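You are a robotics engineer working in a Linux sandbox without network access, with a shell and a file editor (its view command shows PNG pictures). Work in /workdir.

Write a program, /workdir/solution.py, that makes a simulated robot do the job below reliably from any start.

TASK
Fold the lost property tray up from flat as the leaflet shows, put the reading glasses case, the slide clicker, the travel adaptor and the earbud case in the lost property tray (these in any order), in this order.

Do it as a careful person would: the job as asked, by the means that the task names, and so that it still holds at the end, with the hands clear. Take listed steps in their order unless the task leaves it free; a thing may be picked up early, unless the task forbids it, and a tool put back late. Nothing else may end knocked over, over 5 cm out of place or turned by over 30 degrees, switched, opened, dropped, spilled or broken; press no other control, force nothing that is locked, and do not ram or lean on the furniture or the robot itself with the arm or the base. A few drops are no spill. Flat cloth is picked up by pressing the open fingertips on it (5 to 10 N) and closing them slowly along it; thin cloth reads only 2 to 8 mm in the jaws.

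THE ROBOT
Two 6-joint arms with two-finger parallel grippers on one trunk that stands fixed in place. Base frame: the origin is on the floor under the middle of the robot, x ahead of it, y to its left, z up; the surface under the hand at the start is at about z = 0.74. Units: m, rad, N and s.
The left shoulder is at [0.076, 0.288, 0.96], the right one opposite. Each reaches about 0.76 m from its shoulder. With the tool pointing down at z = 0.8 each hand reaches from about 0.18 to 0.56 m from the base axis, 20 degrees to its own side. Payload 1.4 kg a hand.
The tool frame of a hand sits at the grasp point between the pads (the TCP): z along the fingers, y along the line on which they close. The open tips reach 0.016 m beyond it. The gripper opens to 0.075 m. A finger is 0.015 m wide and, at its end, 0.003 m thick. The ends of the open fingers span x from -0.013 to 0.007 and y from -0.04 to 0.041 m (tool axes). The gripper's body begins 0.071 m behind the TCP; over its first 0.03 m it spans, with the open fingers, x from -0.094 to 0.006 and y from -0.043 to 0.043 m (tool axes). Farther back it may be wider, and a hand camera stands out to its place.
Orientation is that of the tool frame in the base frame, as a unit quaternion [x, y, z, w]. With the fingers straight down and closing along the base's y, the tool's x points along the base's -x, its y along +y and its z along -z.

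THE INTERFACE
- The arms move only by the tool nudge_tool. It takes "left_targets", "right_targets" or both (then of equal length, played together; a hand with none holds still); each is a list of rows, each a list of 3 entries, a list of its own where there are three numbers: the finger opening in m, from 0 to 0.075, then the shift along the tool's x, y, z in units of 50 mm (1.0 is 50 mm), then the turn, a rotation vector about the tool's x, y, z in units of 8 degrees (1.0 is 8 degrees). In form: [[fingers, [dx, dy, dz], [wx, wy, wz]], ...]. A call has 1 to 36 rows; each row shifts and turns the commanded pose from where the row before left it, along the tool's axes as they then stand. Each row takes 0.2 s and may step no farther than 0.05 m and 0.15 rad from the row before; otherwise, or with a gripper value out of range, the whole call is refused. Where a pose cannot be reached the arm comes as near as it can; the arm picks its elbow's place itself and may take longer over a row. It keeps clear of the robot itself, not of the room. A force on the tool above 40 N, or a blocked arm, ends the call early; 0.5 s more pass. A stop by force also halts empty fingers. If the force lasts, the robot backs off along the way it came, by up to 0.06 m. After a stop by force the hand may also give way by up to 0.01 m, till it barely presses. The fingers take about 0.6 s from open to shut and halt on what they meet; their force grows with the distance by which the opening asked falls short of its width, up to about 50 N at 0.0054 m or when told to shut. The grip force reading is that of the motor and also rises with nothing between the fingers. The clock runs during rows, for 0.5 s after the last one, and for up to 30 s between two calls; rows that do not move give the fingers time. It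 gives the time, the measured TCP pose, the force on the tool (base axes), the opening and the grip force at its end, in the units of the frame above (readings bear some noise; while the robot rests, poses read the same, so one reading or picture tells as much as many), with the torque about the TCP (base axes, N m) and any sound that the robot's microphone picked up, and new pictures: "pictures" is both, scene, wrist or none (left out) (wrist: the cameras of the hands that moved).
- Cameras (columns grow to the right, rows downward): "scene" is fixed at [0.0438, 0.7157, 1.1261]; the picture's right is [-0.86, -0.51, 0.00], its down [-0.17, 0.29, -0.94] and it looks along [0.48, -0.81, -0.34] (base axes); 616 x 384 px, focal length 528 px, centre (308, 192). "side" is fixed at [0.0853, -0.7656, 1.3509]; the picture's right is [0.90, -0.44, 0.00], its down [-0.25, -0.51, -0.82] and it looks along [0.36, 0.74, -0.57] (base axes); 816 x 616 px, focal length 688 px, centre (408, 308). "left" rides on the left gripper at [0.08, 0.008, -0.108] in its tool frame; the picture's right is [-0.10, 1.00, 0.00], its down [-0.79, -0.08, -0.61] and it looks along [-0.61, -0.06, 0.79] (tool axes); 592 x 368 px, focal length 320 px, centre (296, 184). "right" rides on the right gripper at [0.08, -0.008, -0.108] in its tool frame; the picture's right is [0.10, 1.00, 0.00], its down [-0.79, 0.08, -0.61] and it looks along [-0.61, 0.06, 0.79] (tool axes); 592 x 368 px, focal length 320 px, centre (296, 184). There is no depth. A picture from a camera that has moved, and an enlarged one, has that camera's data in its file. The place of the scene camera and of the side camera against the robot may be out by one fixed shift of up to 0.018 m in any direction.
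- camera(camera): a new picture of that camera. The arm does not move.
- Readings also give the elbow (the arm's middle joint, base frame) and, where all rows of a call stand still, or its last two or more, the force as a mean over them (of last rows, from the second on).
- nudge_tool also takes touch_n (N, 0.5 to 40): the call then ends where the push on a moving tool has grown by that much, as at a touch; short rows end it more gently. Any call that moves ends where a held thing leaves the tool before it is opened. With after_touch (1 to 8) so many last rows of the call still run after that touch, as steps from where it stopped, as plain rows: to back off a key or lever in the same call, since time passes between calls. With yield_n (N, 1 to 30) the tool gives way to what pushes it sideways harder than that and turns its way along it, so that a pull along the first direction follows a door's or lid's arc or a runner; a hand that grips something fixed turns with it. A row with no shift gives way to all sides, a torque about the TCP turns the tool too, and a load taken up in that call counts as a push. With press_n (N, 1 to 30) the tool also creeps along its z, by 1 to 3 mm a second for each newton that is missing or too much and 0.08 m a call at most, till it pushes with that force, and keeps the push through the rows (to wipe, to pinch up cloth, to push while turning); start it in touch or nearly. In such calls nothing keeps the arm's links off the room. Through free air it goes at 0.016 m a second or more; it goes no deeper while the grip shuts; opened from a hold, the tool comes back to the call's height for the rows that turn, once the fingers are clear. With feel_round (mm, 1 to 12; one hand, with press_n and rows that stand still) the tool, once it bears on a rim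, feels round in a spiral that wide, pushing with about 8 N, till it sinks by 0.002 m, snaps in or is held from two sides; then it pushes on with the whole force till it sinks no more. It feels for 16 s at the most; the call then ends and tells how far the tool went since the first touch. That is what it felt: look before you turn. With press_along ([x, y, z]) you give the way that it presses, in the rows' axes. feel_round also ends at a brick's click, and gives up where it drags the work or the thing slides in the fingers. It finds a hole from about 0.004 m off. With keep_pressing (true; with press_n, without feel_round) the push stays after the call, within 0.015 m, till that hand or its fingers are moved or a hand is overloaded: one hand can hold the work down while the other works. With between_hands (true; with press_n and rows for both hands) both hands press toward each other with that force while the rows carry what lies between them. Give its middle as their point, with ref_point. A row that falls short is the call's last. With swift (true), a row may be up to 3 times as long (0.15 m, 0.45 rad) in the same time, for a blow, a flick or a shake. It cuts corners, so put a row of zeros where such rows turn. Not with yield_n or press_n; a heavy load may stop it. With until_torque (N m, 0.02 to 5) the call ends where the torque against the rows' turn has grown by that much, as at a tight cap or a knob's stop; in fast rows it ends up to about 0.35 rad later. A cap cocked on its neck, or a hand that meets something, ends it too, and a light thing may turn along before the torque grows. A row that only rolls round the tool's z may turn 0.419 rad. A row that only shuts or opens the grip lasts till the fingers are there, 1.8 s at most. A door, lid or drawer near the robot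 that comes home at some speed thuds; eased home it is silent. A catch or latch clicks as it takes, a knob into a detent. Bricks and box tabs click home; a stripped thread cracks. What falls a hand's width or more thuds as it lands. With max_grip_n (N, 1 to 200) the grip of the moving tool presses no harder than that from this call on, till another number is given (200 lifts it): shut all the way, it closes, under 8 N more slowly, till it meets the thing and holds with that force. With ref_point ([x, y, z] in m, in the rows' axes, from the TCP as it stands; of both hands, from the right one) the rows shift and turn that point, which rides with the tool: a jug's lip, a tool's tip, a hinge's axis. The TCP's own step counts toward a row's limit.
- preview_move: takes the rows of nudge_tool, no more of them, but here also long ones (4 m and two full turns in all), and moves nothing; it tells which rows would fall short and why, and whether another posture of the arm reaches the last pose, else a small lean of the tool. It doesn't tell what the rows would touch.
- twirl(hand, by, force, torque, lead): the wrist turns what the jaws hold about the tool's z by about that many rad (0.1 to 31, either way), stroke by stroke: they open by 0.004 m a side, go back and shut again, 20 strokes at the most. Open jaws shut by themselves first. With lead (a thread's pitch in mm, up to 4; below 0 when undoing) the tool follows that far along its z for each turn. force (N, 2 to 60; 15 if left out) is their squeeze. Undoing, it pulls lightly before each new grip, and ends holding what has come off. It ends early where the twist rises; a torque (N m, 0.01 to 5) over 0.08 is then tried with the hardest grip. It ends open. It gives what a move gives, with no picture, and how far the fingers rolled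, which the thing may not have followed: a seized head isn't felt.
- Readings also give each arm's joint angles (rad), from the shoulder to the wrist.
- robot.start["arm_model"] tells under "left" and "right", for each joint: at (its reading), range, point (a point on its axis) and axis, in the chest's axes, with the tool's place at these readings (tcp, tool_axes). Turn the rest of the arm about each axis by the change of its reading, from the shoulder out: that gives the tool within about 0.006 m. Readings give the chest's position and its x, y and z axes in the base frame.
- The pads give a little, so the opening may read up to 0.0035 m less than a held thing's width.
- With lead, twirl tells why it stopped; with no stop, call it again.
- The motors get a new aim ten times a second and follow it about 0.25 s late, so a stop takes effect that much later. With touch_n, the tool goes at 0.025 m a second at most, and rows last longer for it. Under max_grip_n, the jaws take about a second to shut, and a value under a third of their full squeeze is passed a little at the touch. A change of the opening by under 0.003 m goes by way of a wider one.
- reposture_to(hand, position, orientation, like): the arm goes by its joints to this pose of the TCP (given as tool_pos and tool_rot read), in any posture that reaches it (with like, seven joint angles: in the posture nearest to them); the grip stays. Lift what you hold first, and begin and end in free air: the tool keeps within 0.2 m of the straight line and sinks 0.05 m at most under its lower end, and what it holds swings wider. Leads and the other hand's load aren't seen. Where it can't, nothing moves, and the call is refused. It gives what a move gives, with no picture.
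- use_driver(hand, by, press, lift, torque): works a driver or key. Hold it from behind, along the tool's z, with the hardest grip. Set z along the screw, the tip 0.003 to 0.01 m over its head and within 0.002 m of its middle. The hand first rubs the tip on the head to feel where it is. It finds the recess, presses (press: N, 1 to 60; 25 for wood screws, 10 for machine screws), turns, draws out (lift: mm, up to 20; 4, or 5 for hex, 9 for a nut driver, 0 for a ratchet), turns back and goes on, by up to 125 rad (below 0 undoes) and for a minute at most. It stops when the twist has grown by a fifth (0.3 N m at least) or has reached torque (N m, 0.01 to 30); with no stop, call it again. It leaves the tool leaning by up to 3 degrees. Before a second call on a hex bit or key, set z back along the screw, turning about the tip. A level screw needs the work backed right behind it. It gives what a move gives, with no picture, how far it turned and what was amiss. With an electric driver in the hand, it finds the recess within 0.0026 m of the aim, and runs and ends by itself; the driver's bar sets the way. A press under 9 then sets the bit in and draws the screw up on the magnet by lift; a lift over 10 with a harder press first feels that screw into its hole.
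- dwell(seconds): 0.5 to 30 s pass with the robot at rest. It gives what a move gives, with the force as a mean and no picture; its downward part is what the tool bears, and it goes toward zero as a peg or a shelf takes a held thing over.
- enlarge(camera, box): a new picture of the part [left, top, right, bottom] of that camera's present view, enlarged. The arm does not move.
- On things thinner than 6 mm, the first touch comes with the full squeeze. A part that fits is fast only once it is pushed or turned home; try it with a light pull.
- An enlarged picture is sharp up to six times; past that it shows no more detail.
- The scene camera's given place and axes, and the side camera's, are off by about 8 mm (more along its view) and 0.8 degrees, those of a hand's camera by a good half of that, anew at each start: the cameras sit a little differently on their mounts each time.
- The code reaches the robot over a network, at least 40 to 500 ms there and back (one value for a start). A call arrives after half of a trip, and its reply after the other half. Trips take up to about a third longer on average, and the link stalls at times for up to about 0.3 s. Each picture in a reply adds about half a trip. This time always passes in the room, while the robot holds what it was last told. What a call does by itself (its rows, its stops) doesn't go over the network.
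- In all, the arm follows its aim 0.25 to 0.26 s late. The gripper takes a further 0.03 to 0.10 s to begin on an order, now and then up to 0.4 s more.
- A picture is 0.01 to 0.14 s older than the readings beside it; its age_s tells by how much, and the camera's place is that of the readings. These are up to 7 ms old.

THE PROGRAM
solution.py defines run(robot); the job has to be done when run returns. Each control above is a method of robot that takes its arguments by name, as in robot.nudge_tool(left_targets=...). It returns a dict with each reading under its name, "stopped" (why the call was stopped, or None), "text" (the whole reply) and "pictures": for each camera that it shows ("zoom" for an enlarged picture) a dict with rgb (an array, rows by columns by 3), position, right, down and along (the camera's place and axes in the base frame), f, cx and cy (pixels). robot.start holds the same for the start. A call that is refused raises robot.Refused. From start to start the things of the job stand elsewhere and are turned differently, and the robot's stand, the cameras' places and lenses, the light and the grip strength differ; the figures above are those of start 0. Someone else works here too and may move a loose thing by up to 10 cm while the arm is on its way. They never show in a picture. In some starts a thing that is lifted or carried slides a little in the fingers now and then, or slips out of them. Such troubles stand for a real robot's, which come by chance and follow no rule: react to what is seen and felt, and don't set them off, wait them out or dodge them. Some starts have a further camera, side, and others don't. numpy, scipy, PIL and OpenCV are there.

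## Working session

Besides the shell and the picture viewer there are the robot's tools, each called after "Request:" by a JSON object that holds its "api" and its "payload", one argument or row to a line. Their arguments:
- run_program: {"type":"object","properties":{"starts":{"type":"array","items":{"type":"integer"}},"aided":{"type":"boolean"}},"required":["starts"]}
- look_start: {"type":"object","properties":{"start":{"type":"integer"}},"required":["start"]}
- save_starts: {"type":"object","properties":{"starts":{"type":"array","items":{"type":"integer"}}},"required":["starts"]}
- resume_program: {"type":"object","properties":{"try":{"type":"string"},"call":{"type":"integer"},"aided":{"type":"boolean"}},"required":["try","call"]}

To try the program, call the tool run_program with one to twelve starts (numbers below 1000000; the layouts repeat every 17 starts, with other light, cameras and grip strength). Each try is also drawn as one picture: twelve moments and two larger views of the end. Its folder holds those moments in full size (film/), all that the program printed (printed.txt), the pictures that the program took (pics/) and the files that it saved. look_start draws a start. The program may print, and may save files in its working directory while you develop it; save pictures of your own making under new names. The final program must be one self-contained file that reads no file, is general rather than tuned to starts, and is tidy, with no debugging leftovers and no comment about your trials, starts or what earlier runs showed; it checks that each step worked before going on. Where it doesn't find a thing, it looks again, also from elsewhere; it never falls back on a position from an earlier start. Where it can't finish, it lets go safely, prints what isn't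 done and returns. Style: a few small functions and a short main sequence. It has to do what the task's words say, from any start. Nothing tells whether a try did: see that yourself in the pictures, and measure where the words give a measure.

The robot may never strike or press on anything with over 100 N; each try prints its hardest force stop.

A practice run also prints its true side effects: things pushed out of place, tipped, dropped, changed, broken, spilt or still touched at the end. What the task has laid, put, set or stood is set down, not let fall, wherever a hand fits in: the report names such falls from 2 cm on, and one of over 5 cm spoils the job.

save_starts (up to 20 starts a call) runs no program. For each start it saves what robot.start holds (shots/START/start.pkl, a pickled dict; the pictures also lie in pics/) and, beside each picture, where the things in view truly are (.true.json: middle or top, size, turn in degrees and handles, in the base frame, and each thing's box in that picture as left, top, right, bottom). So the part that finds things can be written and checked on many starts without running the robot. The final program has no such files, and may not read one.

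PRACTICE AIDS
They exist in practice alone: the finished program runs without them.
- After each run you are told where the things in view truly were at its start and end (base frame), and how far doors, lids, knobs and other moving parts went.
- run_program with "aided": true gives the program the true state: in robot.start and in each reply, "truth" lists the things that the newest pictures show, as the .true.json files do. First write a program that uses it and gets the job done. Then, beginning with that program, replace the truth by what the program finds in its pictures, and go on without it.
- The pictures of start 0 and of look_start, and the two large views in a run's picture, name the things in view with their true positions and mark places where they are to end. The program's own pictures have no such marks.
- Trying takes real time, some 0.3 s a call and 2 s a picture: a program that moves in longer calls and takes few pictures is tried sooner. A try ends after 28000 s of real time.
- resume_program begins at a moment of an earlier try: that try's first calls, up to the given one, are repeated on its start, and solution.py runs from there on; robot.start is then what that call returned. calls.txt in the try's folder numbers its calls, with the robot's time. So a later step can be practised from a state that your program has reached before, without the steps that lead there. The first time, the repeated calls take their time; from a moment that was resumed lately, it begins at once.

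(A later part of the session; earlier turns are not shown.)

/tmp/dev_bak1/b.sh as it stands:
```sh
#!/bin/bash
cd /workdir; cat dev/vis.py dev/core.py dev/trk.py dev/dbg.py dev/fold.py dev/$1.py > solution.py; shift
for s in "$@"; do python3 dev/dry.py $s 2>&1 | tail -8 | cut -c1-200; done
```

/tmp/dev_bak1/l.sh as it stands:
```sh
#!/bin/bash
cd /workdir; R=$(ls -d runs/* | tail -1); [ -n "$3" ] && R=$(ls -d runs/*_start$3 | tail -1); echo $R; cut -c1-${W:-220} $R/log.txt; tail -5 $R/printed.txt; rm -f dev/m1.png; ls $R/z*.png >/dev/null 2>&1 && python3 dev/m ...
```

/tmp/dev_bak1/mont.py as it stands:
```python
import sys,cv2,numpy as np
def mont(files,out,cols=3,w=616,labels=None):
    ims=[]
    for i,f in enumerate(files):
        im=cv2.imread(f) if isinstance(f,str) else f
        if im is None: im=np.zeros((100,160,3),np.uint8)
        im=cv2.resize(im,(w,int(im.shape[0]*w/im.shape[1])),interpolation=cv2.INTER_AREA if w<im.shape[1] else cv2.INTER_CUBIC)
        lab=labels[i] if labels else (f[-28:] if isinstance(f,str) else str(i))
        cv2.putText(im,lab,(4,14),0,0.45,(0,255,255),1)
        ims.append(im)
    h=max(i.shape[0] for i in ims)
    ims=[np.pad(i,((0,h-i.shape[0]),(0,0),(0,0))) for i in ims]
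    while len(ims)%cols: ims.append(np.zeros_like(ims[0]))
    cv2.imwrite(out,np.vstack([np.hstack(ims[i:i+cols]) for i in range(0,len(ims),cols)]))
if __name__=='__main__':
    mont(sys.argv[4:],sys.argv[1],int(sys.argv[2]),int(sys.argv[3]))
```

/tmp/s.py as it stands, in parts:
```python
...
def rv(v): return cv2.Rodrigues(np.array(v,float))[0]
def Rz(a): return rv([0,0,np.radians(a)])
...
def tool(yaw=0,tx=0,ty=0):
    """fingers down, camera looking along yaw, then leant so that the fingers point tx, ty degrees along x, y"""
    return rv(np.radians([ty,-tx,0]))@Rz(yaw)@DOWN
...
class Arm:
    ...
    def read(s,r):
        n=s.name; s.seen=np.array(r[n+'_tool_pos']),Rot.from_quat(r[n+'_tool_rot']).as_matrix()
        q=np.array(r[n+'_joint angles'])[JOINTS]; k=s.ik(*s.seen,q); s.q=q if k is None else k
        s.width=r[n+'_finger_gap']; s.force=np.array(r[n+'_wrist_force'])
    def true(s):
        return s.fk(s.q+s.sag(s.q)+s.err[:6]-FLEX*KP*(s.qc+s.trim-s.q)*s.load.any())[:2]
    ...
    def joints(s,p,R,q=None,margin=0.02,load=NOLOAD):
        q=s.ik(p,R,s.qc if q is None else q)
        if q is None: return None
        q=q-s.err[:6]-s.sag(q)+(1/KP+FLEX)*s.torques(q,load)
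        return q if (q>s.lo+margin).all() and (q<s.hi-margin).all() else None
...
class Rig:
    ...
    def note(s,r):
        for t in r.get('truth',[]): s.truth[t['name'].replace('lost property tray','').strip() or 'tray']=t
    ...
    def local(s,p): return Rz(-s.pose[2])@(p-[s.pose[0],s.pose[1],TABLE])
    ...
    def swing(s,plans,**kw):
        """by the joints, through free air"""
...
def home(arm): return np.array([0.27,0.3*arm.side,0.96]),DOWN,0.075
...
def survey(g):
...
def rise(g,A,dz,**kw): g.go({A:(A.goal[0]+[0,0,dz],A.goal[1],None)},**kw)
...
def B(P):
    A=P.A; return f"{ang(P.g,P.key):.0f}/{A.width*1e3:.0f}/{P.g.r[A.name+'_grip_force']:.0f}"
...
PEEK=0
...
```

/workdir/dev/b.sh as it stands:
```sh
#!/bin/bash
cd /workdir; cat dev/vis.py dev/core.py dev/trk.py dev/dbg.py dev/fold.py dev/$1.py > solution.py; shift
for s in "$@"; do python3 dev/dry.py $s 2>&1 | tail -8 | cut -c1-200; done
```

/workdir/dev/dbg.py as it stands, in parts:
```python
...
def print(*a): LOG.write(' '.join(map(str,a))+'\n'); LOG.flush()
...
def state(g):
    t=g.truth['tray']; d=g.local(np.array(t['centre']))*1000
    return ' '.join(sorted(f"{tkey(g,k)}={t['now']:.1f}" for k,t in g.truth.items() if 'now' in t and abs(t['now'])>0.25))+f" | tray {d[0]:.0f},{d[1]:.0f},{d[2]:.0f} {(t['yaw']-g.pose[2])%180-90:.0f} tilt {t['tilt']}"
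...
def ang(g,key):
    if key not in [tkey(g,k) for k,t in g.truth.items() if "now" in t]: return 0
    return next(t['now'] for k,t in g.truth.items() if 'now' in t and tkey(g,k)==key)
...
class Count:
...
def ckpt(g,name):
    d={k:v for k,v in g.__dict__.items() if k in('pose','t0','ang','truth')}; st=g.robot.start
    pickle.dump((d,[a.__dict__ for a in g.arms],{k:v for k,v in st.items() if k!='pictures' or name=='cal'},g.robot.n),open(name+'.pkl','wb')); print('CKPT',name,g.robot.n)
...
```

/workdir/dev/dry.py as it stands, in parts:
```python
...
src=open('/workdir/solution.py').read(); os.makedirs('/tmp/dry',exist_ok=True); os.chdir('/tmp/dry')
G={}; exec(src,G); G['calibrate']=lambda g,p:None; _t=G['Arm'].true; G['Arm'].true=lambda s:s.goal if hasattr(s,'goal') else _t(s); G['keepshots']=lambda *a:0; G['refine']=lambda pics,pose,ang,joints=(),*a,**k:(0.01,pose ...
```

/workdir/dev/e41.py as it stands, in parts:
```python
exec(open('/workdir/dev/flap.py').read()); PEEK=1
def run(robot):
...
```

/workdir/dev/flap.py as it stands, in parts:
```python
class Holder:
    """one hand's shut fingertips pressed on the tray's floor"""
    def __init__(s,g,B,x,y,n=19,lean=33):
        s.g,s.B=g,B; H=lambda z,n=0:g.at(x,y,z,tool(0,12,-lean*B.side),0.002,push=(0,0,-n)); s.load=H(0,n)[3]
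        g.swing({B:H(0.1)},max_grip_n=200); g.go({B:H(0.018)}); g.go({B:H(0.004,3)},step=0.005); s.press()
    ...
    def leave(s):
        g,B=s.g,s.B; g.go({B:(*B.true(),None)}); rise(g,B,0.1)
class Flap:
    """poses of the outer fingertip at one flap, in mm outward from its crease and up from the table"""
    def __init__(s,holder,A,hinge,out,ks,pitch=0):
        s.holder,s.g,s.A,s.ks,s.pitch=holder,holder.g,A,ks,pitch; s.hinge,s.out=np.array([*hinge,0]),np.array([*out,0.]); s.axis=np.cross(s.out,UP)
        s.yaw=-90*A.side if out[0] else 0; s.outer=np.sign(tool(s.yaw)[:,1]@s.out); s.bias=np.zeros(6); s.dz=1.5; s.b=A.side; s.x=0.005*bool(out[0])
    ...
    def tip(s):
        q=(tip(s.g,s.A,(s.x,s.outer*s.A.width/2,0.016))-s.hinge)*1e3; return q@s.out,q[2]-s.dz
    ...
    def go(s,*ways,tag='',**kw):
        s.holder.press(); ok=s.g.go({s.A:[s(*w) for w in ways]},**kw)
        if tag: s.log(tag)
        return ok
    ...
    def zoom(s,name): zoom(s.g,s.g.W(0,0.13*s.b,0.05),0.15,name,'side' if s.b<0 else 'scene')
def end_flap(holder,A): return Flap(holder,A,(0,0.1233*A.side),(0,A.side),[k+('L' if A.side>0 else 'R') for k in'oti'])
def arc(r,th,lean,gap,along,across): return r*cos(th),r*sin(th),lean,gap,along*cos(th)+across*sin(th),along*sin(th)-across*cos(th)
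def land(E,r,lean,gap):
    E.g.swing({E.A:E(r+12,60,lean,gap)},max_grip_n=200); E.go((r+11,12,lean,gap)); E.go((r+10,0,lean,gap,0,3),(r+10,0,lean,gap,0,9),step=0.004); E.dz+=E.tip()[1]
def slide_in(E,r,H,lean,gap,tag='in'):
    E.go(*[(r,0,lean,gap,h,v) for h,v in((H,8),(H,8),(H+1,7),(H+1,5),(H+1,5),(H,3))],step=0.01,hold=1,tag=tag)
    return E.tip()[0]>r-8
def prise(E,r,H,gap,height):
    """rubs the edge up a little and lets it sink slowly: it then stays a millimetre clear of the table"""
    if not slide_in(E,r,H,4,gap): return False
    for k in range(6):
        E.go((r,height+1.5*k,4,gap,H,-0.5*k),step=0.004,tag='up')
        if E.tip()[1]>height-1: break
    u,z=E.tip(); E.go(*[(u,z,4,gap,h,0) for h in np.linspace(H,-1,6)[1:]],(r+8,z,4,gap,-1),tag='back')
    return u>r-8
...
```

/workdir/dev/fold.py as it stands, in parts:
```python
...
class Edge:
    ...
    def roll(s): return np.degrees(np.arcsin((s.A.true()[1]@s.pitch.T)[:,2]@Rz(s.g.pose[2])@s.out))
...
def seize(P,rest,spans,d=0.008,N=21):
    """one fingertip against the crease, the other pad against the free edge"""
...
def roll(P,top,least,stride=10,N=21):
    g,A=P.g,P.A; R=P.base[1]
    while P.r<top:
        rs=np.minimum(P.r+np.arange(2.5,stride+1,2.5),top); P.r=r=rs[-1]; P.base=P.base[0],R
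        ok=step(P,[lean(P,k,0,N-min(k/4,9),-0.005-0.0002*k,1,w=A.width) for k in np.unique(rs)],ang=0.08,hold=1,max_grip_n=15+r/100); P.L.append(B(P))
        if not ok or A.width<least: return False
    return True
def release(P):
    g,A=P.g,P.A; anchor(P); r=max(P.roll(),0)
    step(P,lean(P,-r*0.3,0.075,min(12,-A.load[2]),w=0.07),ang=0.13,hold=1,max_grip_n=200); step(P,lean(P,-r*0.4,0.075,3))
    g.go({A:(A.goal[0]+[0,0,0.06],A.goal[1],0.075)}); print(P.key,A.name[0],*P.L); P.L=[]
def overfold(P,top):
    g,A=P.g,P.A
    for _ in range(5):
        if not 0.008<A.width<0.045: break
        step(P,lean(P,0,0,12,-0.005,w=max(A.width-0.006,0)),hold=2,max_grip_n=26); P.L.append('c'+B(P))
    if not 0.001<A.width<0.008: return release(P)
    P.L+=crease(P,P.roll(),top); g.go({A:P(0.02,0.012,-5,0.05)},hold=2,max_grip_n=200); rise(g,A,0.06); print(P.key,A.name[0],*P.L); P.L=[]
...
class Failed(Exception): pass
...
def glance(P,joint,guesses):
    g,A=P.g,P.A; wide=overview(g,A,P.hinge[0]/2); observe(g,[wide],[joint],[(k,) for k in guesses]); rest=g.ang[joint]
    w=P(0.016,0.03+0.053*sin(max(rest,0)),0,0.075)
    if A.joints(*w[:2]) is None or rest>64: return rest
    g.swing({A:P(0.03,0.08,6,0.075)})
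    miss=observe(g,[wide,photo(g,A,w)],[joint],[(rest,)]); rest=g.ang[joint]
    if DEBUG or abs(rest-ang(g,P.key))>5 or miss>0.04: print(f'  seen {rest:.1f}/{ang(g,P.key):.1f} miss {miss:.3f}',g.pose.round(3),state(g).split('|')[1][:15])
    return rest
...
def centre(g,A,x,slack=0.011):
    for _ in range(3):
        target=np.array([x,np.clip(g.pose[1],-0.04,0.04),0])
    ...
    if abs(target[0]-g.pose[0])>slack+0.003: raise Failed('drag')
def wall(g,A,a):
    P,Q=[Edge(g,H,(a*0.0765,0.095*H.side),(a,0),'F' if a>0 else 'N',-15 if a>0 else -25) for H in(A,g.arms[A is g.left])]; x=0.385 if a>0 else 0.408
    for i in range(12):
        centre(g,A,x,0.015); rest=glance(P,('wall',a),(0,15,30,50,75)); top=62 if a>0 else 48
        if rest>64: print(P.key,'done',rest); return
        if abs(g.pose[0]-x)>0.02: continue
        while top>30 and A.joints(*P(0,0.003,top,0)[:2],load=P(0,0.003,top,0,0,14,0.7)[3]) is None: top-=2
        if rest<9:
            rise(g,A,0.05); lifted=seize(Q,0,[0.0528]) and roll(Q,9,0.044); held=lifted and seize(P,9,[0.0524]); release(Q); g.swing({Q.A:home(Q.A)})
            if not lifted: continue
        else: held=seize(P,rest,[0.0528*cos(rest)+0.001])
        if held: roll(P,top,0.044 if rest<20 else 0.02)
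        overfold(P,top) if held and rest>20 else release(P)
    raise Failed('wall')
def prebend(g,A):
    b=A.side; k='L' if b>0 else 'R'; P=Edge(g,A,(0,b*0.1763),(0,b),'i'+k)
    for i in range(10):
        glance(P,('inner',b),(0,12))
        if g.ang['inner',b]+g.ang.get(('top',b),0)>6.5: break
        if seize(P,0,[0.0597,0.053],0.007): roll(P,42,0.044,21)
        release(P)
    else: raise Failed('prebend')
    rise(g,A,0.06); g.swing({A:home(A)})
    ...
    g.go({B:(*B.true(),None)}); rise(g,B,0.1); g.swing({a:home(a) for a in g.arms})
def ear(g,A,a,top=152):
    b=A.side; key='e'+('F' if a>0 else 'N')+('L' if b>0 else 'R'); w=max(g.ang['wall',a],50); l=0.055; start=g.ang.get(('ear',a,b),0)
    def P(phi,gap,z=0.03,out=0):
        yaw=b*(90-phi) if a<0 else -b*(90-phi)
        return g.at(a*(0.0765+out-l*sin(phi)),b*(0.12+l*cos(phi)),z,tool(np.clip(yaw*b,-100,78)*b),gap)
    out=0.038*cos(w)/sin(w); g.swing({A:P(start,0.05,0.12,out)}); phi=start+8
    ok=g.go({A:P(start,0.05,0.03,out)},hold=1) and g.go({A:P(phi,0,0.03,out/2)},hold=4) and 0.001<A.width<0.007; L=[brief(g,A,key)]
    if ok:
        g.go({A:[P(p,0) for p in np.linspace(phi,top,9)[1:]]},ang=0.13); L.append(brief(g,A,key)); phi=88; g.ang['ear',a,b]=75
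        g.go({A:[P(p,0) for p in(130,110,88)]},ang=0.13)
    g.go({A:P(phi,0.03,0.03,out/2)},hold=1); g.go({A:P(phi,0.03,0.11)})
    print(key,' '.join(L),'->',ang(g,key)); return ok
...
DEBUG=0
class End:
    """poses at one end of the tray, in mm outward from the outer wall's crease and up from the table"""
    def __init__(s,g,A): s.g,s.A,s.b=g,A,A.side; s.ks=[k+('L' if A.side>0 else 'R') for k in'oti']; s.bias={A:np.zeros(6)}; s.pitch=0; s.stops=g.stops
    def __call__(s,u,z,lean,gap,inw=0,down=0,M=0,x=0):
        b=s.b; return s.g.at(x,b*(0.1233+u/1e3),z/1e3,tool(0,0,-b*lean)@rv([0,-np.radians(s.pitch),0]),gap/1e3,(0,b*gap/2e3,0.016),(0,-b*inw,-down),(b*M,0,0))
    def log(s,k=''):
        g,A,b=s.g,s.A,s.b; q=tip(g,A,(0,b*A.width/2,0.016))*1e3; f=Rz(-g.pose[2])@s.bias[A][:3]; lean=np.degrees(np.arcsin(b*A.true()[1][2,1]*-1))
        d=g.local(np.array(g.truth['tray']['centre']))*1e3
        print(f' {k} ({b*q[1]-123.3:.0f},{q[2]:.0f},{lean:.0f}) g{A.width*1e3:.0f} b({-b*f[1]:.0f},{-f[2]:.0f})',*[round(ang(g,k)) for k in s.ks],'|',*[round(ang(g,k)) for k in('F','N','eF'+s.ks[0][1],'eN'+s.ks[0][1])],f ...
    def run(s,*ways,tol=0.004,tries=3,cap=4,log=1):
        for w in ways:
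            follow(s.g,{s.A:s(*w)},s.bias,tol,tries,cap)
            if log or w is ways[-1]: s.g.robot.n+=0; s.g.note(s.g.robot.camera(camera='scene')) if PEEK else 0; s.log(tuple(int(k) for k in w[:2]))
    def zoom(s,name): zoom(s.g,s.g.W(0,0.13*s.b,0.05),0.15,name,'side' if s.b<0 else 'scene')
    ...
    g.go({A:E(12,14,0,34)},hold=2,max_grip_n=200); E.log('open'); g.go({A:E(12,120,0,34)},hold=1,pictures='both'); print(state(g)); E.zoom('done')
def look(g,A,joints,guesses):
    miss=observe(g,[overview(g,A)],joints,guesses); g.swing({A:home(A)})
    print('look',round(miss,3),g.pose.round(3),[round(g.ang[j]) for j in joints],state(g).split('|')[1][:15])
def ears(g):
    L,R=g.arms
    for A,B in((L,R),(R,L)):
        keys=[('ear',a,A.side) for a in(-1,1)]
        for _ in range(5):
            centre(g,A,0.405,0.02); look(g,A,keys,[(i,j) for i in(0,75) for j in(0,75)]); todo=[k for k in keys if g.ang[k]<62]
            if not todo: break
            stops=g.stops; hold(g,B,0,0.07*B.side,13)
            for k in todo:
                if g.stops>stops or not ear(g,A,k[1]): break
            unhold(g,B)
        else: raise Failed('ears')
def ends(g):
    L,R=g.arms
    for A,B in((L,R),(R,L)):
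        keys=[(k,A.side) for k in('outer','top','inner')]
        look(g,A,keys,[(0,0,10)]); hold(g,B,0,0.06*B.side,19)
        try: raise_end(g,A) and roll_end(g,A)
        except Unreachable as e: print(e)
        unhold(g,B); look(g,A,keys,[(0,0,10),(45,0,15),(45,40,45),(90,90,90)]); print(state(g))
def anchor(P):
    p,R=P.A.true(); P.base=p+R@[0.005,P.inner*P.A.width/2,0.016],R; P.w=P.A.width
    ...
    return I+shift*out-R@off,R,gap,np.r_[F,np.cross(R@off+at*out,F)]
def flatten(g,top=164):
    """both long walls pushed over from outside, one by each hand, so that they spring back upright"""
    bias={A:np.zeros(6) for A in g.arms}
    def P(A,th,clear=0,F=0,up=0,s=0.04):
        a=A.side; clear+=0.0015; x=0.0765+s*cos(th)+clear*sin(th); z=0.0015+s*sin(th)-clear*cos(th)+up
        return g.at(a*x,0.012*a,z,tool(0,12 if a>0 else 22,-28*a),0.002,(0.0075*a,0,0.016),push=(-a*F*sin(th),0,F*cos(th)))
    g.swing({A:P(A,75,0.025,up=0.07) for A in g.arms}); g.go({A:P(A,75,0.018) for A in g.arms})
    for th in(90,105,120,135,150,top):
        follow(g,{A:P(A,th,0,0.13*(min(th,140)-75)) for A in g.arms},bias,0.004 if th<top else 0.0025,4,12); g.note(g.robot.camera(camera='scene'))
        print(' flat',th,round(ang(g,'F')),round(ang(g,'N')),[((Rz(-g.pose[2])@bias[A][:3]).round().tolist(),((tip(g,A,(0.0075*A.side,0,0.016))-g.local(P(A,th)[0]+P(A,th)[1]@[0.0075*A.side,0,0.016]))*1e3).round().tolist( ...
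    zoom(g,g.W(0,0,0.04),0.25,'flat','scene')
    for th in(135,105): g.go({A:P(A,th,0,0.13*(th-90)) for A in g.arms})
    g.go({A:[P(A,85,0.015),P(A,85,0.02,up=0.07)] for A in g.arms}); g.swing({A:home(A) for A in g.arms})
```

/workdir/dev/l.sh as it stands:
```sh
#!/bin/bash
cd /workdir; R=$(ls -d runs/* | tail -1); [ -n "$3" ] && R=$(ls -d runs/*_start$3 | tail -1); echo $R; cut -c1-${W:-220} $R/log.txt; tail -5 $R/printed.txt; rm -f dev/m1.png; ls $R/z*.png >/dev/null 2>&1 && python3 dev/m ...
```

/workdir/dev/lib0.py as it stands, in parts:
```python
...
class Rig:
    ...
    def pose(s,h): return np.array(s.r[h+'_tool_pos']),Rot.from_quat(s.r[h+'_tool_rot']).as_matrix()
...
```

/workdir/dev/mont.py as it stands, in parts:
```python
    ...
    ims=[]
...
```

```bash
cd /workdir; W=90 dev/l.sh 3 450 | grep -v NEAR | head -90
```

```text
runs/080_start4
[ 0.3919 -0.0021 -1.1599] F=76.7 N=73.9 eFL=76.7 eFR=76.8 eNL=76.9 eNR=77.3 iL=12.6 iR=11.
 in (102,-0,16) g50 b(0,-0) 0 0 13 | 77 74 77 77 y-2 -1
 22 (91,36,23) g50 b(0,-0) 12 6 23 | 77 74 77 77 y-2 -1
 (73, 61) (72,62,28) g46 b(-1,-1) 25 9 27 | 77 74 77 77 y-2 -1
 (45, 65) (47,68,25) g36 b(1,0) 39 11 30 | 77 74 77 77 y-2 -1
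 (23, 57) (21,62,18) g24 b(2,2) 65 5 19 | 77 74 82 81 y-2 -1
 (9, 56) (-1,62,8) g14 b(-1,2) 86 0 11 | 77 74 88 88 y-2 -1
 clamp (2,61,7) g2 b(0,-0) 84 -4 4 | 77 74 88 88 y-2 -1
 (-2, 57) (-3,62,-12) g2 b(-0,3) 86 2 15 | 77 74 88 88 y-2 -1
 (-3, 56) (-3,61,-35) g2 b(-1,3) 84 11 30 | 77 74 88 88 y-2 -1
 (16, 53) (23,51,-37) g2 b(2,-0) 57 13 58 | 77 74 79 78 y-2 0
 (35, 41) (35,42,-36) g2 b(2,-0) 43 13 71 | 77 74 77 77 y-2 0
 (45, 28) (44,31,-36) g2 b(2,-0) 29 12 85 | 77 74 77 77 y-2 0
 (29, 47) (32,48,-21) g2 b(0,-0) 51 4 56 | 77 74 77 77 y-2 0
 free (19,108,-21) g24 b(0,-0) 46 1 43 | 77 74 77 77 y-2 0
 (50, 38) (48,41,46) g46 b(-1,3) 63 3 54 | 77 74 81 81 y-2 0
 (21, 42) (22,38,44) g46 b(-1,3) 78 7 71 | 77 74 86 86 y-2 0
 (9, 42) (8,41,35) g44 b(-1,3) 91 8 74 | 77 75 94 94 y-2 0
 (4, 38) (-5,45,24) g42 b(1,4) 91 11 84 | 77 76 93 94 y-2 0
 (3, 31) (-7,36,13) g38 b(-1,4) 91 12 108 | 77 79 91 91 y-2 0
STOP the held thing left th  [[-2, 2, 10], [1, 1, 20]] row 2 (left 
STOP the held thing left th  [[4, -1, 1], [3, 2, 0]] row 1 (left 
 (2, 22) (-7,22,5) g36 b(-4,2) 90 23 119 | 77 82 90 90 y-3 0
 (2, 13) (-2,8,1) g32 b(-4,-3) 90 30 125 | 77 83 90 90 y-3 0
STOP the held thing left th  [[10, -7, 1], [1, 0, 20]] row 1 (left 
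 (2, 8) (-7,5,1) g21 b(-4,-4) 90 41 123 | 77 83 90 90 y-5 0
 pinch (-7,4,1) g9 b(-4,-4) 91 56 123 | 77 84 90 90 y-4 0
 press (-8,5,1) g8 b(-4,-4) 90 57 122 | 77 84 90 90 y-4 0
 open (13,6,1) g35 b(0,-0) 90 51 120 | 77 84 90 90 y-4 0
 off (14,116,-0) g34 b(0,-0) 52 30 74 | 77 74 78 77 y-4 0
F=76.7 N=73.9 eFL=77.5 eFR=65.0 eNL=77.2 eNR=71.1 iL=73.5 iR=11.4 oL=51.7 oR=0.3 tL=29.5 |
[ 0.0092 -0.0037  0.001 ]
 in (115,-1,13) g50 b(0,-0) 0 0 11 | 79 76 65 71 y4 0
 22 (105,33,19) g50 b(0,-0) 5 3 17 | 79 76 65 71 y3 0
STOP the force on the tool   [[2, -4, 17], [0, 1, -2]] row 3 (left 
 (73, 61) (57,71,32) g46 b(-2,-1) 1 1 14 | 82 82 65 71 y-45 2
 (45, 65) (44,67,26) g36 b(-2,-1) 1 1 14 | 82 82 65 71 y-45 2
 (23, 57) (23,58,18) g24 b(-1,1) 1 1 14 | 82 82 65 71 y-45 2
 (9, 56) (6,56,7) g14 b(-2,0) 1 1 14 | 82 82 65 71 y-45 2
 clamp (-5,58,8) g0 b(0,-0) 1 1 14 | 82 82 65 71 y-45 2
F=82.1 N=74.0 eFL=77.3 eFR=65.1 eNL=77.2 eNR=71.1 iL=73.5 iR=14.2 oL=51.2 oR=0.6 tL=29.6 t
[-0.0078  0.045   0.001 ]
```

```bash
cd /workdir; R=runs/080_start4; ls $R $R/film | head -40; grep -n -i "force on" $R/calls.txt | cut -c1-600; tail -32 $R/calls.txt | cut -c1-200 | head -16; grep -i "force on" runs/079_start4/calls.txt | cut -c1-400
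```

```text
runs/080_start4:
calls.txt
film
film.png
log.txt
pics
printed.txt
solution.py
z00_done.png

runs/080_start4/film:
00_531s.png
01_622s.png
02_690s.png
03_696s.png
04_705s.png
05_709s.png
06_719s.png
07_733s.png
08_744s.png
09_766s.png
10_775s.png
11_784s.png
489 747.3 s enlarge
490 749.3 s nudge_tool
491 750.7 s nudge_tool
492 752.8 s nudge_tool
493 754.8 s nudge_tool
494 756.0 s nudge_tool
495 757.2 s nudge_tool
496 759.0 s nudge_tool
497 760.6 s nudge_tool
498 761.6 s nudge_tool
499 763.6 s nudge_tool
500 765.8 s nudge_tool
501 765.9 s camera
502 767.4 s nudge_tool
503 767.5 s camera
504 768.6 s nudge_tool
```

View /workdir/runs/080_start4/film.png

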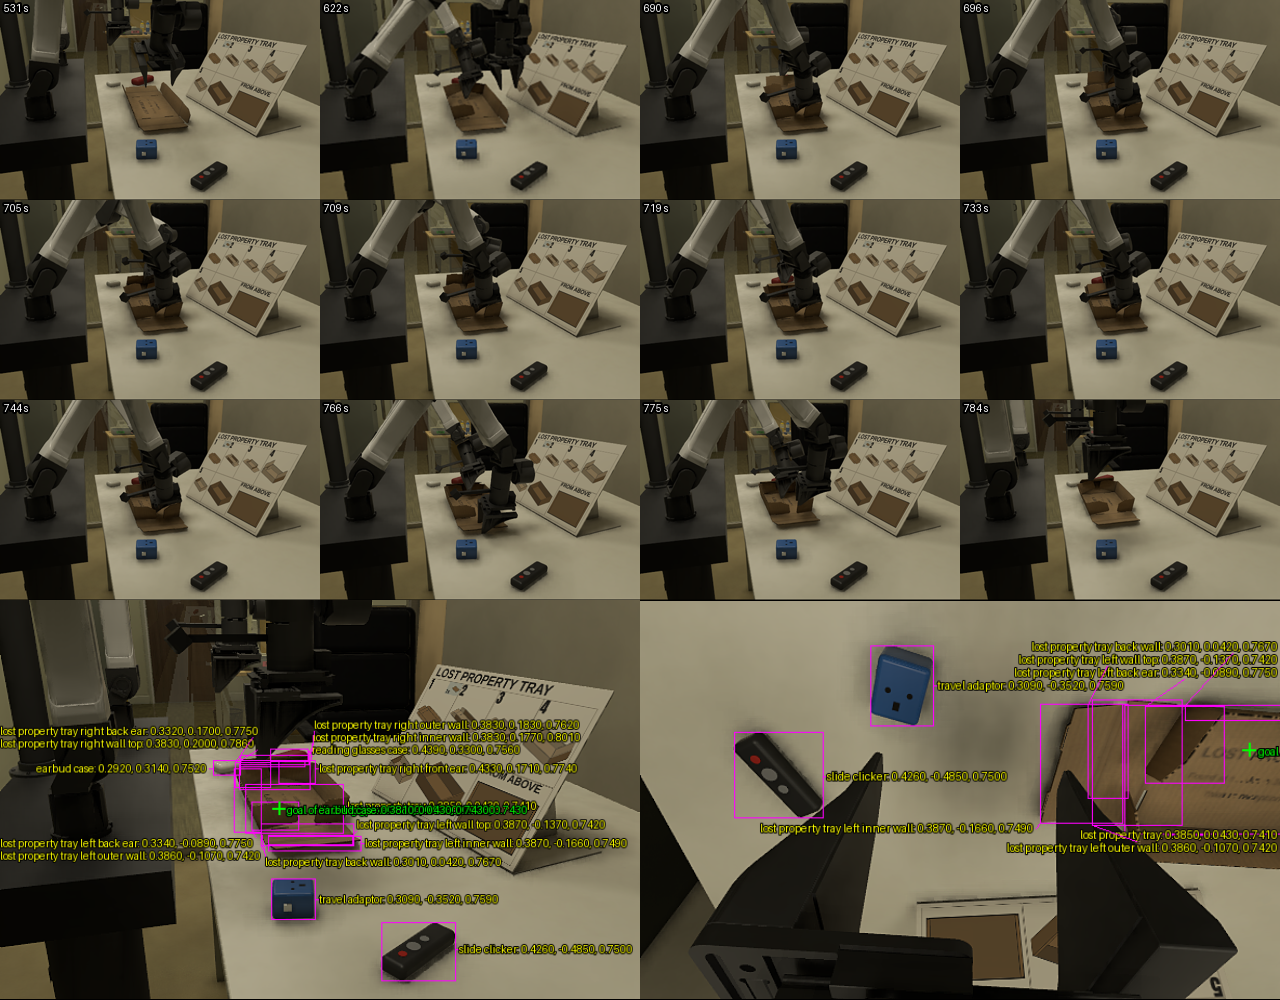

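```bash
cd /workdir; for r in 061_start4 061_start11; do echo $r; cut -c1-200 runs/$r/log.txt | head -42 | grep -v '^ ('; done; sed -n '13p;100p;200p;344p;408p' runs/061_start4/calls.txt
```

```text
061_start4
CAL [ 0.3917 -0.0027  7.0858] 1473 1629 0.2 [2, 2]
CKPT cal 13
drag [ 0.39   -0.0027  0.    ] [ 0.39  -0.004  2.776]
iL l -0/58/17 -0/58/17 13/51/9 34/47/12 36/47/12
iR r -0/58/14 -0/58/14 11/54/10 33/47/12 35/47/12
F l 1/48/4 1/48/16 0/30/0
F l 0/49/5 0/48/16 0/33/0
STOP the force on the tool  step:440<release:462<wall:532 [[-4, 2, 12], [-6, 0, 22]] row 3 (left 
F l 1/50/10 2/50/9 10/50/10
F r 0/48/0 0/34/6
drag [ 0.385  -0.0026  0.    ] [ 0.391 -0.004  1.149]
F l 0/49/4 0/49/15 0/24/0
F l 1/49/4 1/48/16 9/48/16
F r 11/49/12 10/49/12 19/50/12 28/50/12 39/48/13 49/48/12 59/48/12 70/48/12 72/48/12
STOP the held thing left th step:440<seize:449<wall:534 [[0, 0, 1], [1, 0, 22]] row 8 (right
STOP the force on the tool  step:440<release:462<wall:536 [[0, 0, 0], [-2, 0, 25]] row 2 (right
F r 37/43/0 39/37/14
STOP the held thing left th step:440<seize:449<wall:534 [[1, 0, 1], [6, 2, 21]] row 8 (right
F r 42/42/0 49/32/11
F r 49/38/4 62/26/5 96/3/37 110/2/60 123/2/60 138/3/60 144/5/60 81/2/60
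F done 77.85870426523302
N l 3/50/17 3/50/14 12/50/14
N r 12/50/12 12/50/11 22/50/11 32/48/14 42/48/13 51/48/12 60/48/11
drag [0.408  0.0033 0.    ] [0.405 0.001 0.494]
N r 27/46/12 27/46/13 37/46/13 47/46/12 57/45/14 67/45/13 75/44/13 c81/35/17 c89/26/20 c124/9/3 c134/2/23 136/2/60 83/2/60
N done 73.64607528940772
CKPT walls 344
look 0.028 [ 0.394 -0.002 -0.975] [-1, -5]  tray 9,0,2 -0 
eNL 12°/2mm/59N/(-1,1,0) 151°/2mm/60N/(-1,-2,1) -> 77.2
eFL 1°/2mm/60N/(2,-1,1) 151°/2mm/60N/(-4,2,0) -> 77.0
look 0.03 [ 0.394 -0.003 -1.015] [74, 73]  tray 8,2,1 0 t
look 0.019 [ 0.392 -0.002 -0.815] [0, -5]  tray 9,1,1 -0 
eNR 13°/2mm/60N/(1,0,-0) 152°/2mm/60N/(2,4,2) -> 77.5
eFR 2°/2mm/60N/(1,1,2) 151°/2mm/60N/(-5,-3,-0) -> 76.9
look 0.026 [ 0.391 -0.002 -1.095] [0, 25]  tray 11,-0,1 -
eNR 77°/0mm/46N/(-2,1,0) -> 77.3
look 0.027 [ 0.392 -0.002 -1.16 ] [75, 74]  tray 10,-2,1 -
F=76.7 N=73.9 eFL=76.7 eFR=76.8 eNL=76.9 eNR=77.3 iL=12.6 iR=11.4 oL=0.6 oR=0.4 tL=-0.7 | tray 10,-2,1 -1 tilt 0
CKPT ears 408
look 0.038 [ 0.394 -0.006 -1.251] [2, -1, 11]  tray 8,3,1 -1 
061_start11
CAL [ 0.3703  0.0132 18.0119] 1490 1640 0.2 [2, 2]
CKPT cal 13
drag [0.39   0.0132 0.    ] [0.381 0.008 7.068]
drag [0.39   0.0083 0.    ] [0.389 0.009 3.908]
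iL l 0/57/12 0/57/12 13/53/14 5/16/0
iL l 5/56/10 5/56/11 21/53/10 36/47/11 38/47/10
iR r 0/58/14 0/58/15 13/53/14 8/38/0
F r 0/48/2 0/47/14 0/0/22
F r 1/49/5 1/49/15 0/27/0
F r 2/49/5 1/49/14 0/28/0
F r 2/51/16 2/51/16 10/51/14
F l 11/51/15 11/51/15 20/50/14 30/49/14 40/49/15 50/48/13 60/48/13 70/48/12 72/48/12
F l 50/39/3 61/29/6 94/5/7 110/2/41 123/2/42 136/4/49 142/6/52 80/3/40
SEARCH 0.103 0.105
drag [0.385  0.0084 0.    ] [0.392 0.01  3.898]
F done 77.25861644910054
drag [0.408  0.0062 0.    ] [0.407 0.009 0.652]
STOP the force on the tool  step:440<seize:449<wall:532 [[0, 0, 0], [3, 0, 22]] row 6 (right
N r 0/48/0 0/43/10
N r 1/51/13 1/51/14 9/50/12
N l 10/49/11 10/49/11 19/49/11 29/49/15 40/48/13 49/48/13 57/48/12
N l 26/46/14 26/46/13 36/46/13 46/46/12 57/46/9 66/45/11 75/44/12 c82/33/23 c93/22/19 c133/2/36 137/2/52 84/2/52
N done 73.39520166500078
CKPT walls 334
look 0.026 [0.398 0.016 0.77 ] [0, 0]  tray -5,-7,1 -
eNL 12°/2mm/52N/(-1,1,-0) 151°/2mm/52N/(2,-6,0) -> 77.7
eFL 6°/2mm/52N/(2,-1,1) 151°/2mm/52N/(-1,-1,0) -> 77.6
look 0.026 [0.397 0.015 0.985] [74, 73]  tray -4,-6,1 -
look 0.026 [0.395 0.017 0.523] [-1, -1]  tray -2,-8,1 -
eNR 11°/2mm/52N/(2,1,0) 150°/2mm/52N/(-3,-2,4) -> 77.4
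eFR 8°/2mm/52N/(-1,-0,0) 152°/2mm/52N/(-11,-6,1) -> 78.1
look 0.039 [0.393 0.019 0.033] [74, 73]  tray -2,-11,1 
F=76.6 N=72.9 eFL=74.6 eFR=78.1 eNL=77.3 eNR=77.2 iL=14.2 iR=7.9 oL=0.9 oR=0.5 tL=-0.7 tR=-0.4 | tray -2,-11,1 -1 tilt 0
CKPT ears 384
look 0.029 [0.397 0.013 0.54 ] [2, 0, 12]  tray -6,-5,1 -
 clamp (69,19,40) g2 b(-1,0) 9 9 31 | 77 73 75 77 y-5
 free (57,109,-8) g24 b(-0,-1) 40 1 57 | 77 70 78 78 y-5
13 27.7 s nudge_tool
100 173.8 s nudge_tool
200 324.9 s nudge_tool
344 534.2 s nudge_tool
408 672.8 s nudge_tool
```

```bash
cd /workdir; python3 - <<'EOF'
s=open('dev/flap.py').read()
s=s.replace("def __init__(s,g,B,x,y,n=19,lean=33):","def __init__(s,g,B,x,y,n=19,R=None):").replace("tool(0,12,-lean*B.side),0.002","tool(0,12,-27*B.side) if R is None else R,0.002")
s+='''
def lever(g,A,B,a,rest,H=5.5,top=46,lean=4):
    """holds one long wall down and lifts the blank by the other's edge"""
    holder=Holder(g,B,-0.096*a,0.02*B.side,17,tool(-90*B.side,3*a)@rv([0,np.radians(-20 if a>0 else -30),0]))
    E=Flap(holder,A,(-0.0765*a,0.03*A.side),(a,0),['N','F'] if a>0 else['F','N'],28 if a>0 else 18); r=153+52.8*cos(rest); F=lambda th:0.5+0.03*th
    if rest<8: land(E,r,lean,65); ok=slide_in(E,r,H,lean,65)
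    else: g.swing({A:E(r+14,60,lean,65)}); E.go((r+14,8,lean,65),(r+12,4,lean,65,0,2),step=0.015); E.go((r,4,lean,65,H-1,3),hold=2,tag='in'); ok=True
    if ok:
        for ths in((5,10),(16,22),(30,38,top)):
            E.go(*[arc(r-1,th,lean,65,H-th/25,F(th)) for th in ths],step=0.012,tag=ths[-1])
            if np.hypot(*E.tip())<r-16: ok=False; break
        else: E.go(*[arc(r-1,th,lean,65,3,0) for th in(36,26)],arc(r+22,18,lean,65,0,0),tag='back')
    g.go({A:(*A.true(),None)}); rise(g,A,0.05); holder.leave(); print(state(g)); return ok
'''
open('dev/flap.py','w').write(s)
EOF
cat > dev/e42.py <<'EOF'
exec(open('/workdir/dev/flap.py').read()); PEEK=1
def true_pose(g):
    d=g.local(np.array(g.truth['tray']['centre'])); g.pose[:2]+=(Rz(g.pose[2])@(d-[0.009,0,0]))[:2]; g.pose[2]=g.truth['tray']['yaw']-90
def run(robot):
    g=Rig(Count(robot)); survey(g); L,R=g.arms; ckpt(g,'cal')
    for a,A,B in((1,L,R),(-1,R,L)):
        for _ in range(3):
            ok=lever(g,A,B,a,ang(g,'F' if a>0 else 'N')); g.note(g.robot.camera(camera='scene')); true_pose(g)
            if ok: break
    g.swing({a:home(a) for a in g.arms})
EOF
dev/b.sh e42 4
```

```text
dry done; closest (0.049, 49) calls 58
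```

Request:
{"api": "run_program", "payload": {
  "starts": [4],
  "aided": true
}}

```text
start 4: the program ran to its end; ended at 107 s after 77 calls; force stops 0; side effects: none; picture: runs/081_start4/film.png
truly, at the start (base frame, m): lost property tray middle [0.401, -0.001, 0.741], turned 97.0 degrees; reading glasses case middle [0.439, 0.33, 0.756], turned -54.0 degrees; lost property tray inside top [0.397, -0.002, 0.743], turned 97.0 degrees; slide clicker middle [0.426, -0.485, 0.75], turned 120.0 degrees; travel adaptor middle [0.309, -0.352, 0.759], turned -102.0 degrees; earbud case middle [0.292, 0.314, 0.752], turned 23.0 degrees; lost property tray right back ear middle [0.282, 0.14, 0.741], turned to 0.0 degrees (shut 90.0, open 0.0); lost property tray right outer wall middle [0.384, 0.148, 0.741], turned to 0.0 degrees (shut 90.0, open 0.0); lost property tray right wall top middle [0.38, 0.177, 0.741], turned to 0.0 degrees (shut 90.0, open 0.0); lost property tray right inner wall middle [0.377, 0.207, 0.741], turned to 0.0 degrees (shut 90.0, open 0.0); lost property tray back wall middle [0.299, -0.013, 0.741], turned to 0.0 degrees (shut 90.0, open 0.0); lost property tray right front ear middle [0.485, 0.164, 0.741], turned to 0.0 degrees (shut 90.0, open 0.0); lost property tray left back ear middle [0.318, -0.166, 0.741], turned to 0.0 degrees (shut 90.0, open 0.0); lost property tray front wall middle [0.504, 0.011, 0.741], turned to 0.0 degrees (shut 90.0, open 0.0); lost property tray left wall top middle [0.422, -0.18, 0.741], turned to 0.0 degrees (shut 90.0, open 0.0); lost property tray left outer wall middle [0.419, -0.15, 0.741], turned to 0.0 degrees (shut 90.0, open 0.0)
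truly, at the end (base frame, m): lost property tray middle [0.404, 0.0, 0.741], turned 96.0 degrees; reading glasses case middle [0.439, 0.33, 0.756], turned -54.0 degrees; lost property tray inside top [0.4, -0.001, 0.743], turned 96.0 degrees; slide clicker middle [0.426, -0.485, 0.75], turned 120.0 degrees; travel adaptor middle [0.309, -0.352, 0.759], turned -102.0 degrees; earbud case middle [0.292, 0.314, 0.752], turned 23.0 degrees; lost property tray left back ear middle [0.322, -0.165, 0.75], turned to 0.2 degrees (shut 90.0, open 0.0); lost property tray right inner wall middle [0.381, 0.208, 0.743], turned to -0.0 degrees (shut 90.0, open 0.0); lost property tray right back ear middle [0.287, 0.142, 0.75], turned to 0.1 degrees (shut 90.0, open 0.0); lost property tray right wall top middle [0.384, 0.179, 0.742], turned to -0.0 degrees (shut 90.0, open 0.0); lost property tray left inner wall middle [0.428, -0.208, 0.743], turned to -0.0 degrees (shut 90.0, open 0.0); lost property tray right outer wall middle [0.387, 0.149, 0.742], turned to 0.9 degrees (shut 90.0, open 0.0); lost property tray left wall top middle [0.424, -0.179, 0.742], turned to -0.0 degrees (shut 90.0, open 0.0); lost property tray left outer wall middle [0.421, -0.149, 0.742], turned to 0.9 degrees (shut 90.0, open 0.0); lost property tray right front ear middle [0.487, 0.165, 0.747], turned to 0.1 degrees (shut 90.0, open 0.0); lost property tray back wall middle [0.303, -0.012, 0.75], turned to 19.3 degrees (shut 90.0, open 0.0)
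truly, parts that move: lost property tray right back ear turns from 90 (shut) to 0 (open) degrees: 0 at the start, 0 to 0.1 on the way, 0.1 at the end; lost property tray right outer wall turns from 90 (shut) to 0 (open) degrees: 0 at the start, 0 to 1.4 on the way, 0.9 at the end; lost property tray right wall top turns from 90 (shut) to 0 (open) degrees: 0 at the start, 0 to 0 on the way, -0 at the end; lost property tray right inner wall turns from 90 (shut) to 0 (open) degrees: 0 at the start, 0 to 0 on the way, -0 at the end; lost property tray back wall turns from 90 (shut) to 0 (open) degrees: 0 at the start, 0 to 44.4 on the way, 19.3 at the end; lost property tray right front ear turns from 90 (shut) to 0 (open) degrees: 0 at the start, 0 to 0.1 on the way, 0.1 at the end; lost property tray left back ear turns from 90 (shut) to 0 (open) degrees: 0 at the start, 0 to 0.2 on the way, 0.2 at the end; lost property tray front wall turns from 90 (shut) to 0 (open) degrees: 0 at the start, 0 to 42.8 on the way, 13 at the end
```

```bash
cd /workdir; W=100 dev/l.sh 3 450 | grep -v NEAR | head -90
```

```text
runs/081_start4
CAL [ 0.3921 -0.0026  7.0532] 1468 1630 0.2 [2, 2]
CKPT cal 13
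 in (207,1,4) g66 b(0,-0) 0 0 | y9 -0
 10 (201,27,5) g66 b(0,-0) 7 1 | y9 -0
 22 (193,66,4) g66 b(0,-0) 17 4 | y5 -0
 46 (116,130,10) g65 b(0,-0) 5 1 | y9 -0
STOP  rise:429 [[-1, 0, -2], [2, 2, 0]] row 2 (row 2  the arm would meet the other arm;
F=0.9 N=7.7 oL=0.4 oR=0.5 | tray 9,1,1 -0 tilt 0
STOP   [[-1, 0, -2], [1, 1, -2]] row 1 (row 1  the arm would meet the other arm;
 in (203,1,5) g66 b(0,-0) 1 1 | y9 0
 10 (198,33,5) g65 b(0,-0) 11 1 | y7 0
 22 (187,73,5) g65 b(0,-0) 21 1 | y3 0
 46 (140,145,5) g65 b(0,-0) 44 3 | y-14 0
 back (219,78,3) g65 b(0,-0) 13 1 | y7 0
F=1.3 N=13.7 oL=0.8 oR=0.9 | tray 11,2,1 0 tilt 0
 in (207,5,5) g65 b(0,-0) 0 14 | y-9 0
 10 (200,37,4) g65 b(0,-0) 6 28 | y-9 0
 22 (185,76,5) g65 b(0,-0) 16 30 | y-12 0
 46 (128,149,8) g65 b(0,-0) 43 30 | y-30 0
 back (215,73,4) g65 b(0,-0) 13 19 | y-11 0
F=13.0 N=19.3 oL=0.9 oR=0.9 | tray 10,-1,1 -1 tilt 0
```

```bash
cd /workdir; python3 - <<'EOF'
s=open('dev/fold.py').read()
def cut(s,a,b):
    i=s.index(a); j=s.index(b,i+5) if b else len(s); return s[:i]+s[j:]
s=cut(s,'def prebend','def ear(')
s=cut(s,'class End:','def look(')
s=cut(s,'def ends(','def anchor(')
s=cut(s,'def flatten(',None)
s=cut(s,'def wall(','def ear(')
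s=cut(s,'def ears(','def anchor(')
f=open('dev/flap.py').read()
f=cut(f,'def prise(',None)
s+='PEEK=0\n'+f+'''def lever(g,a,rest,top=54,H=5.5,lean=4):
    """holds one long wall down and lifts the blank by the other's edge"""
    A,B=g.arms[::a]; holder=Holder(g,B,-0.096*a,0.02*B.side,17,tool(-90*B.side,3*a)@rv([0,np.radians(-22 if a>0 else -32),0]))
    E=Flap(holder,A,(-0.0765*a,0.03*A.side),(a,0),['N','F'] if a>0 else['F','N'],28 if a>0 else 20); r=153+52.8*cos(rest); F=lambda th:0.5+0.03*th
    if rest<6: land(E,r,lean,65); ok=slide_in(E,r,H,lean,65)
    else: g.swing({A:E(r+14,60,lean,65)}); E.go((r+14,8,lean,65),(r+12,2,lean,65,0,3),step=0.015); E.go((r,2,lean,65,H-1,3),hold=2,tag='in'); ok=True
    for ths in((5,10,16),(24,32),(40,47,top)):
        ok=ok and E.go(*[arc(r-1-th/20,th,lean,65,H-th/18,F(th)) for th in ths],step=0.014,tag=ths[-1]) and np.hypot(*E.tip())>r-17
    if ok: E.go(*[arc(r-3,th,lean,65,2,0) for th in(44,34,26)],arc(r+22,20,lean,65,0,0),tag='back')
    u,z=E.tip(); E.go((u,z+20,lean,65),(max(u,170),z+50,lean,65)); holder.leave(); print(state(g))
def start_walls(g):
    keys=[('wall',-1),('wall',1)]; x=np.clip(g.pose[0],0.395,0.43); A=g.arms[int(g.pose[1]<0)]
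    for _ in range(7):
        centre(g,A,x,0.015); near,far=[g.ang.get(k,0) for k in keys]
        if min(near,far)>10: return
        a=1 if near<6 or near<far else -1
        lever(g,a,far if a>0 else near); g.swing({B:home(B) for B in g.arms}); look(g,A,keys,[(near,far),(18,far) if a>0 else(near,18)])
    raise Failed('levers')
def wall(g,A,a):
    P=Edge(g,A,(a*0.0765,0.095*A.side),(a,0),'F' if a>0 else 'N',-15 if a>0 else -25); x=0.39 if a>0 else 0.405
    for i in range(8):
        centre(g,A,x,0.015); rest=glance(P,('wall',a),(15,30,50,75)); top=62 if a>0 else 48
        if rest>64: print(P.key,'done',rest); return
        if abs(g.pose[0]-x)>0.02: continue
        while top>30 and A.joints(*P(0,0.003,top,0)[:2],load=P(0,0.003,top,0,0,14,0.7)[3]) is None: top-=2
        held=seize(P,rest,[0.0528*cos(rest)+0.001],N=19)
        if held: roll(P,top,0.044 if rest<17 else 0.02,16,19)
        overfold(P,top) if held and rest>17 else release(P)
    raise Failed('wall')
def ears(g):
    L,R=g.arms
    for A,B in((L,R),(R,L)):
        keys=[('ear',a,A.side) for a in(-1,1)]
        for _ in range(5):
            centre(g,A,0.405,0.02); look(g,A,keys,[(i,j) for i in(0,75) for j in(0,75)]); todo=[k for k in keys if g.ang[k]<62]
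            if not todo: break
            stops=g.stops; holder=Holder(g,B,0,0.045*B.side,13)
            for k in todo:
                if g.stops>stops or not ear(g,A,k[1]): break
            holder.leave(); g.swing({a:home(a) for a in g.arms})
        else: raise Failed('ears')
def lift_end(E,H=5.5,lean=4):
    land(E,109.7,lean,60)
    if not slide_in(E,109.7,H,lean,60): return False
    for ths in((10,20),(32,45)):
        if not(E.go(*[arc(109-th/10,th,lean,60,H-th/15,1) for th in ths],step=0.01,tag=ths[-1]) and np.hypot(*E.tip())>92): return False
    E.run(*[arc(r,th,10,50,1,1.5) for r,th in((99,62),(95,80),(93,98))],tries=1)
    E.run(arc(90,117,5,50,1,2.5),tries=2)
    E.bias[:]=0; E.go(arc(92,95,10,50,0,0),arc(95,70,10,50,0,0),(85,85,10,50),tag='back')
    return True
def roll_end(E):
    g,A,b=E.g,E.A,E.b; E.pitch=10
    W=lambda u,z,lean,gap,H,V,M:(u,z,lean,gap,H,V,M+(V*u-H*z)/1e3)
    E.go((90,120,15,46),(125,105,30,46),(108,42,40,46),tag='round')
    E.run(W(55,42,42,46,0.5,0,0.05),W(21,43,43,45,1.5,1,0.1),W(9,42,35,44,1.5,2,0.15),W(4,38,22,42,2,4,0.2),tries=2)
    if b<0: E.zoom('over')
    E.run(W(3,31,11,39,1,5,0.2),W(2,22,3,36,1,5,0.2),W(2,13,0,32,1,4,0.2))
    if b<0: E.zoom('down')
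    E.run(W(2,8,0,20,1,3,0.2),tries=2); E.go(W(2,7,0,0,1,3,0.2),hold=4,tag='pinch')
    E.go(W(2,5,0,0,1,12,0.2),hold=2,tag='press'); E.bias[:]=0
    E.go((12,12,0,34),hold=2,tag='open'); E.go((12,120,0,34),hold=1,tag='off'); E.zoom('done')
'''
open('dev/fold.py','w').write(s)
EOF
cat > dev/e43.py <<'EOF'
def run(robot):
    g=Rig(Count(robot)); survey(g); L,R=g.arms; ckpt(g,'cal')
    try:
        start_walls(g); ckpt(g,'lever'); A=L if g.pose[1]>0 else R
        for a in(1,-1): wall(g,A,a)
        g.swing({A:home(A)}); ckpt(g,'walls'); ears(g); print(state(g)); ckpt(g,'ears')
        global PEEK; PEEK=1
        for A,B in((L,R),(R,L)):
            H=Holder(g,B,0,0.045*B.side,16); E=end_flap(H,A)
            for _ in range(3):
                if lift_end(E): roll_end(E); break
                E.bias[:]=0; u,z=E.tip(); E.go((u,z+20,4,60),(u,z+50,4,60))
            H.leave(); g.swing({a:home(a) for a in g.arms}); print(state(g))
    except (Unreachable,Failed) as e: print(e)
EOF
sed -i 's/ang.get(j,-6)+(2.5 if ang.get(j,0)<8 else 9)/ang.get(j,0)+20/' dev/dry.py; dev/b.sh e43 4 11
```

```text
dry done; closest (0.041, 102) calls 250
dry done; closest (0.041, 87) calls 235
```

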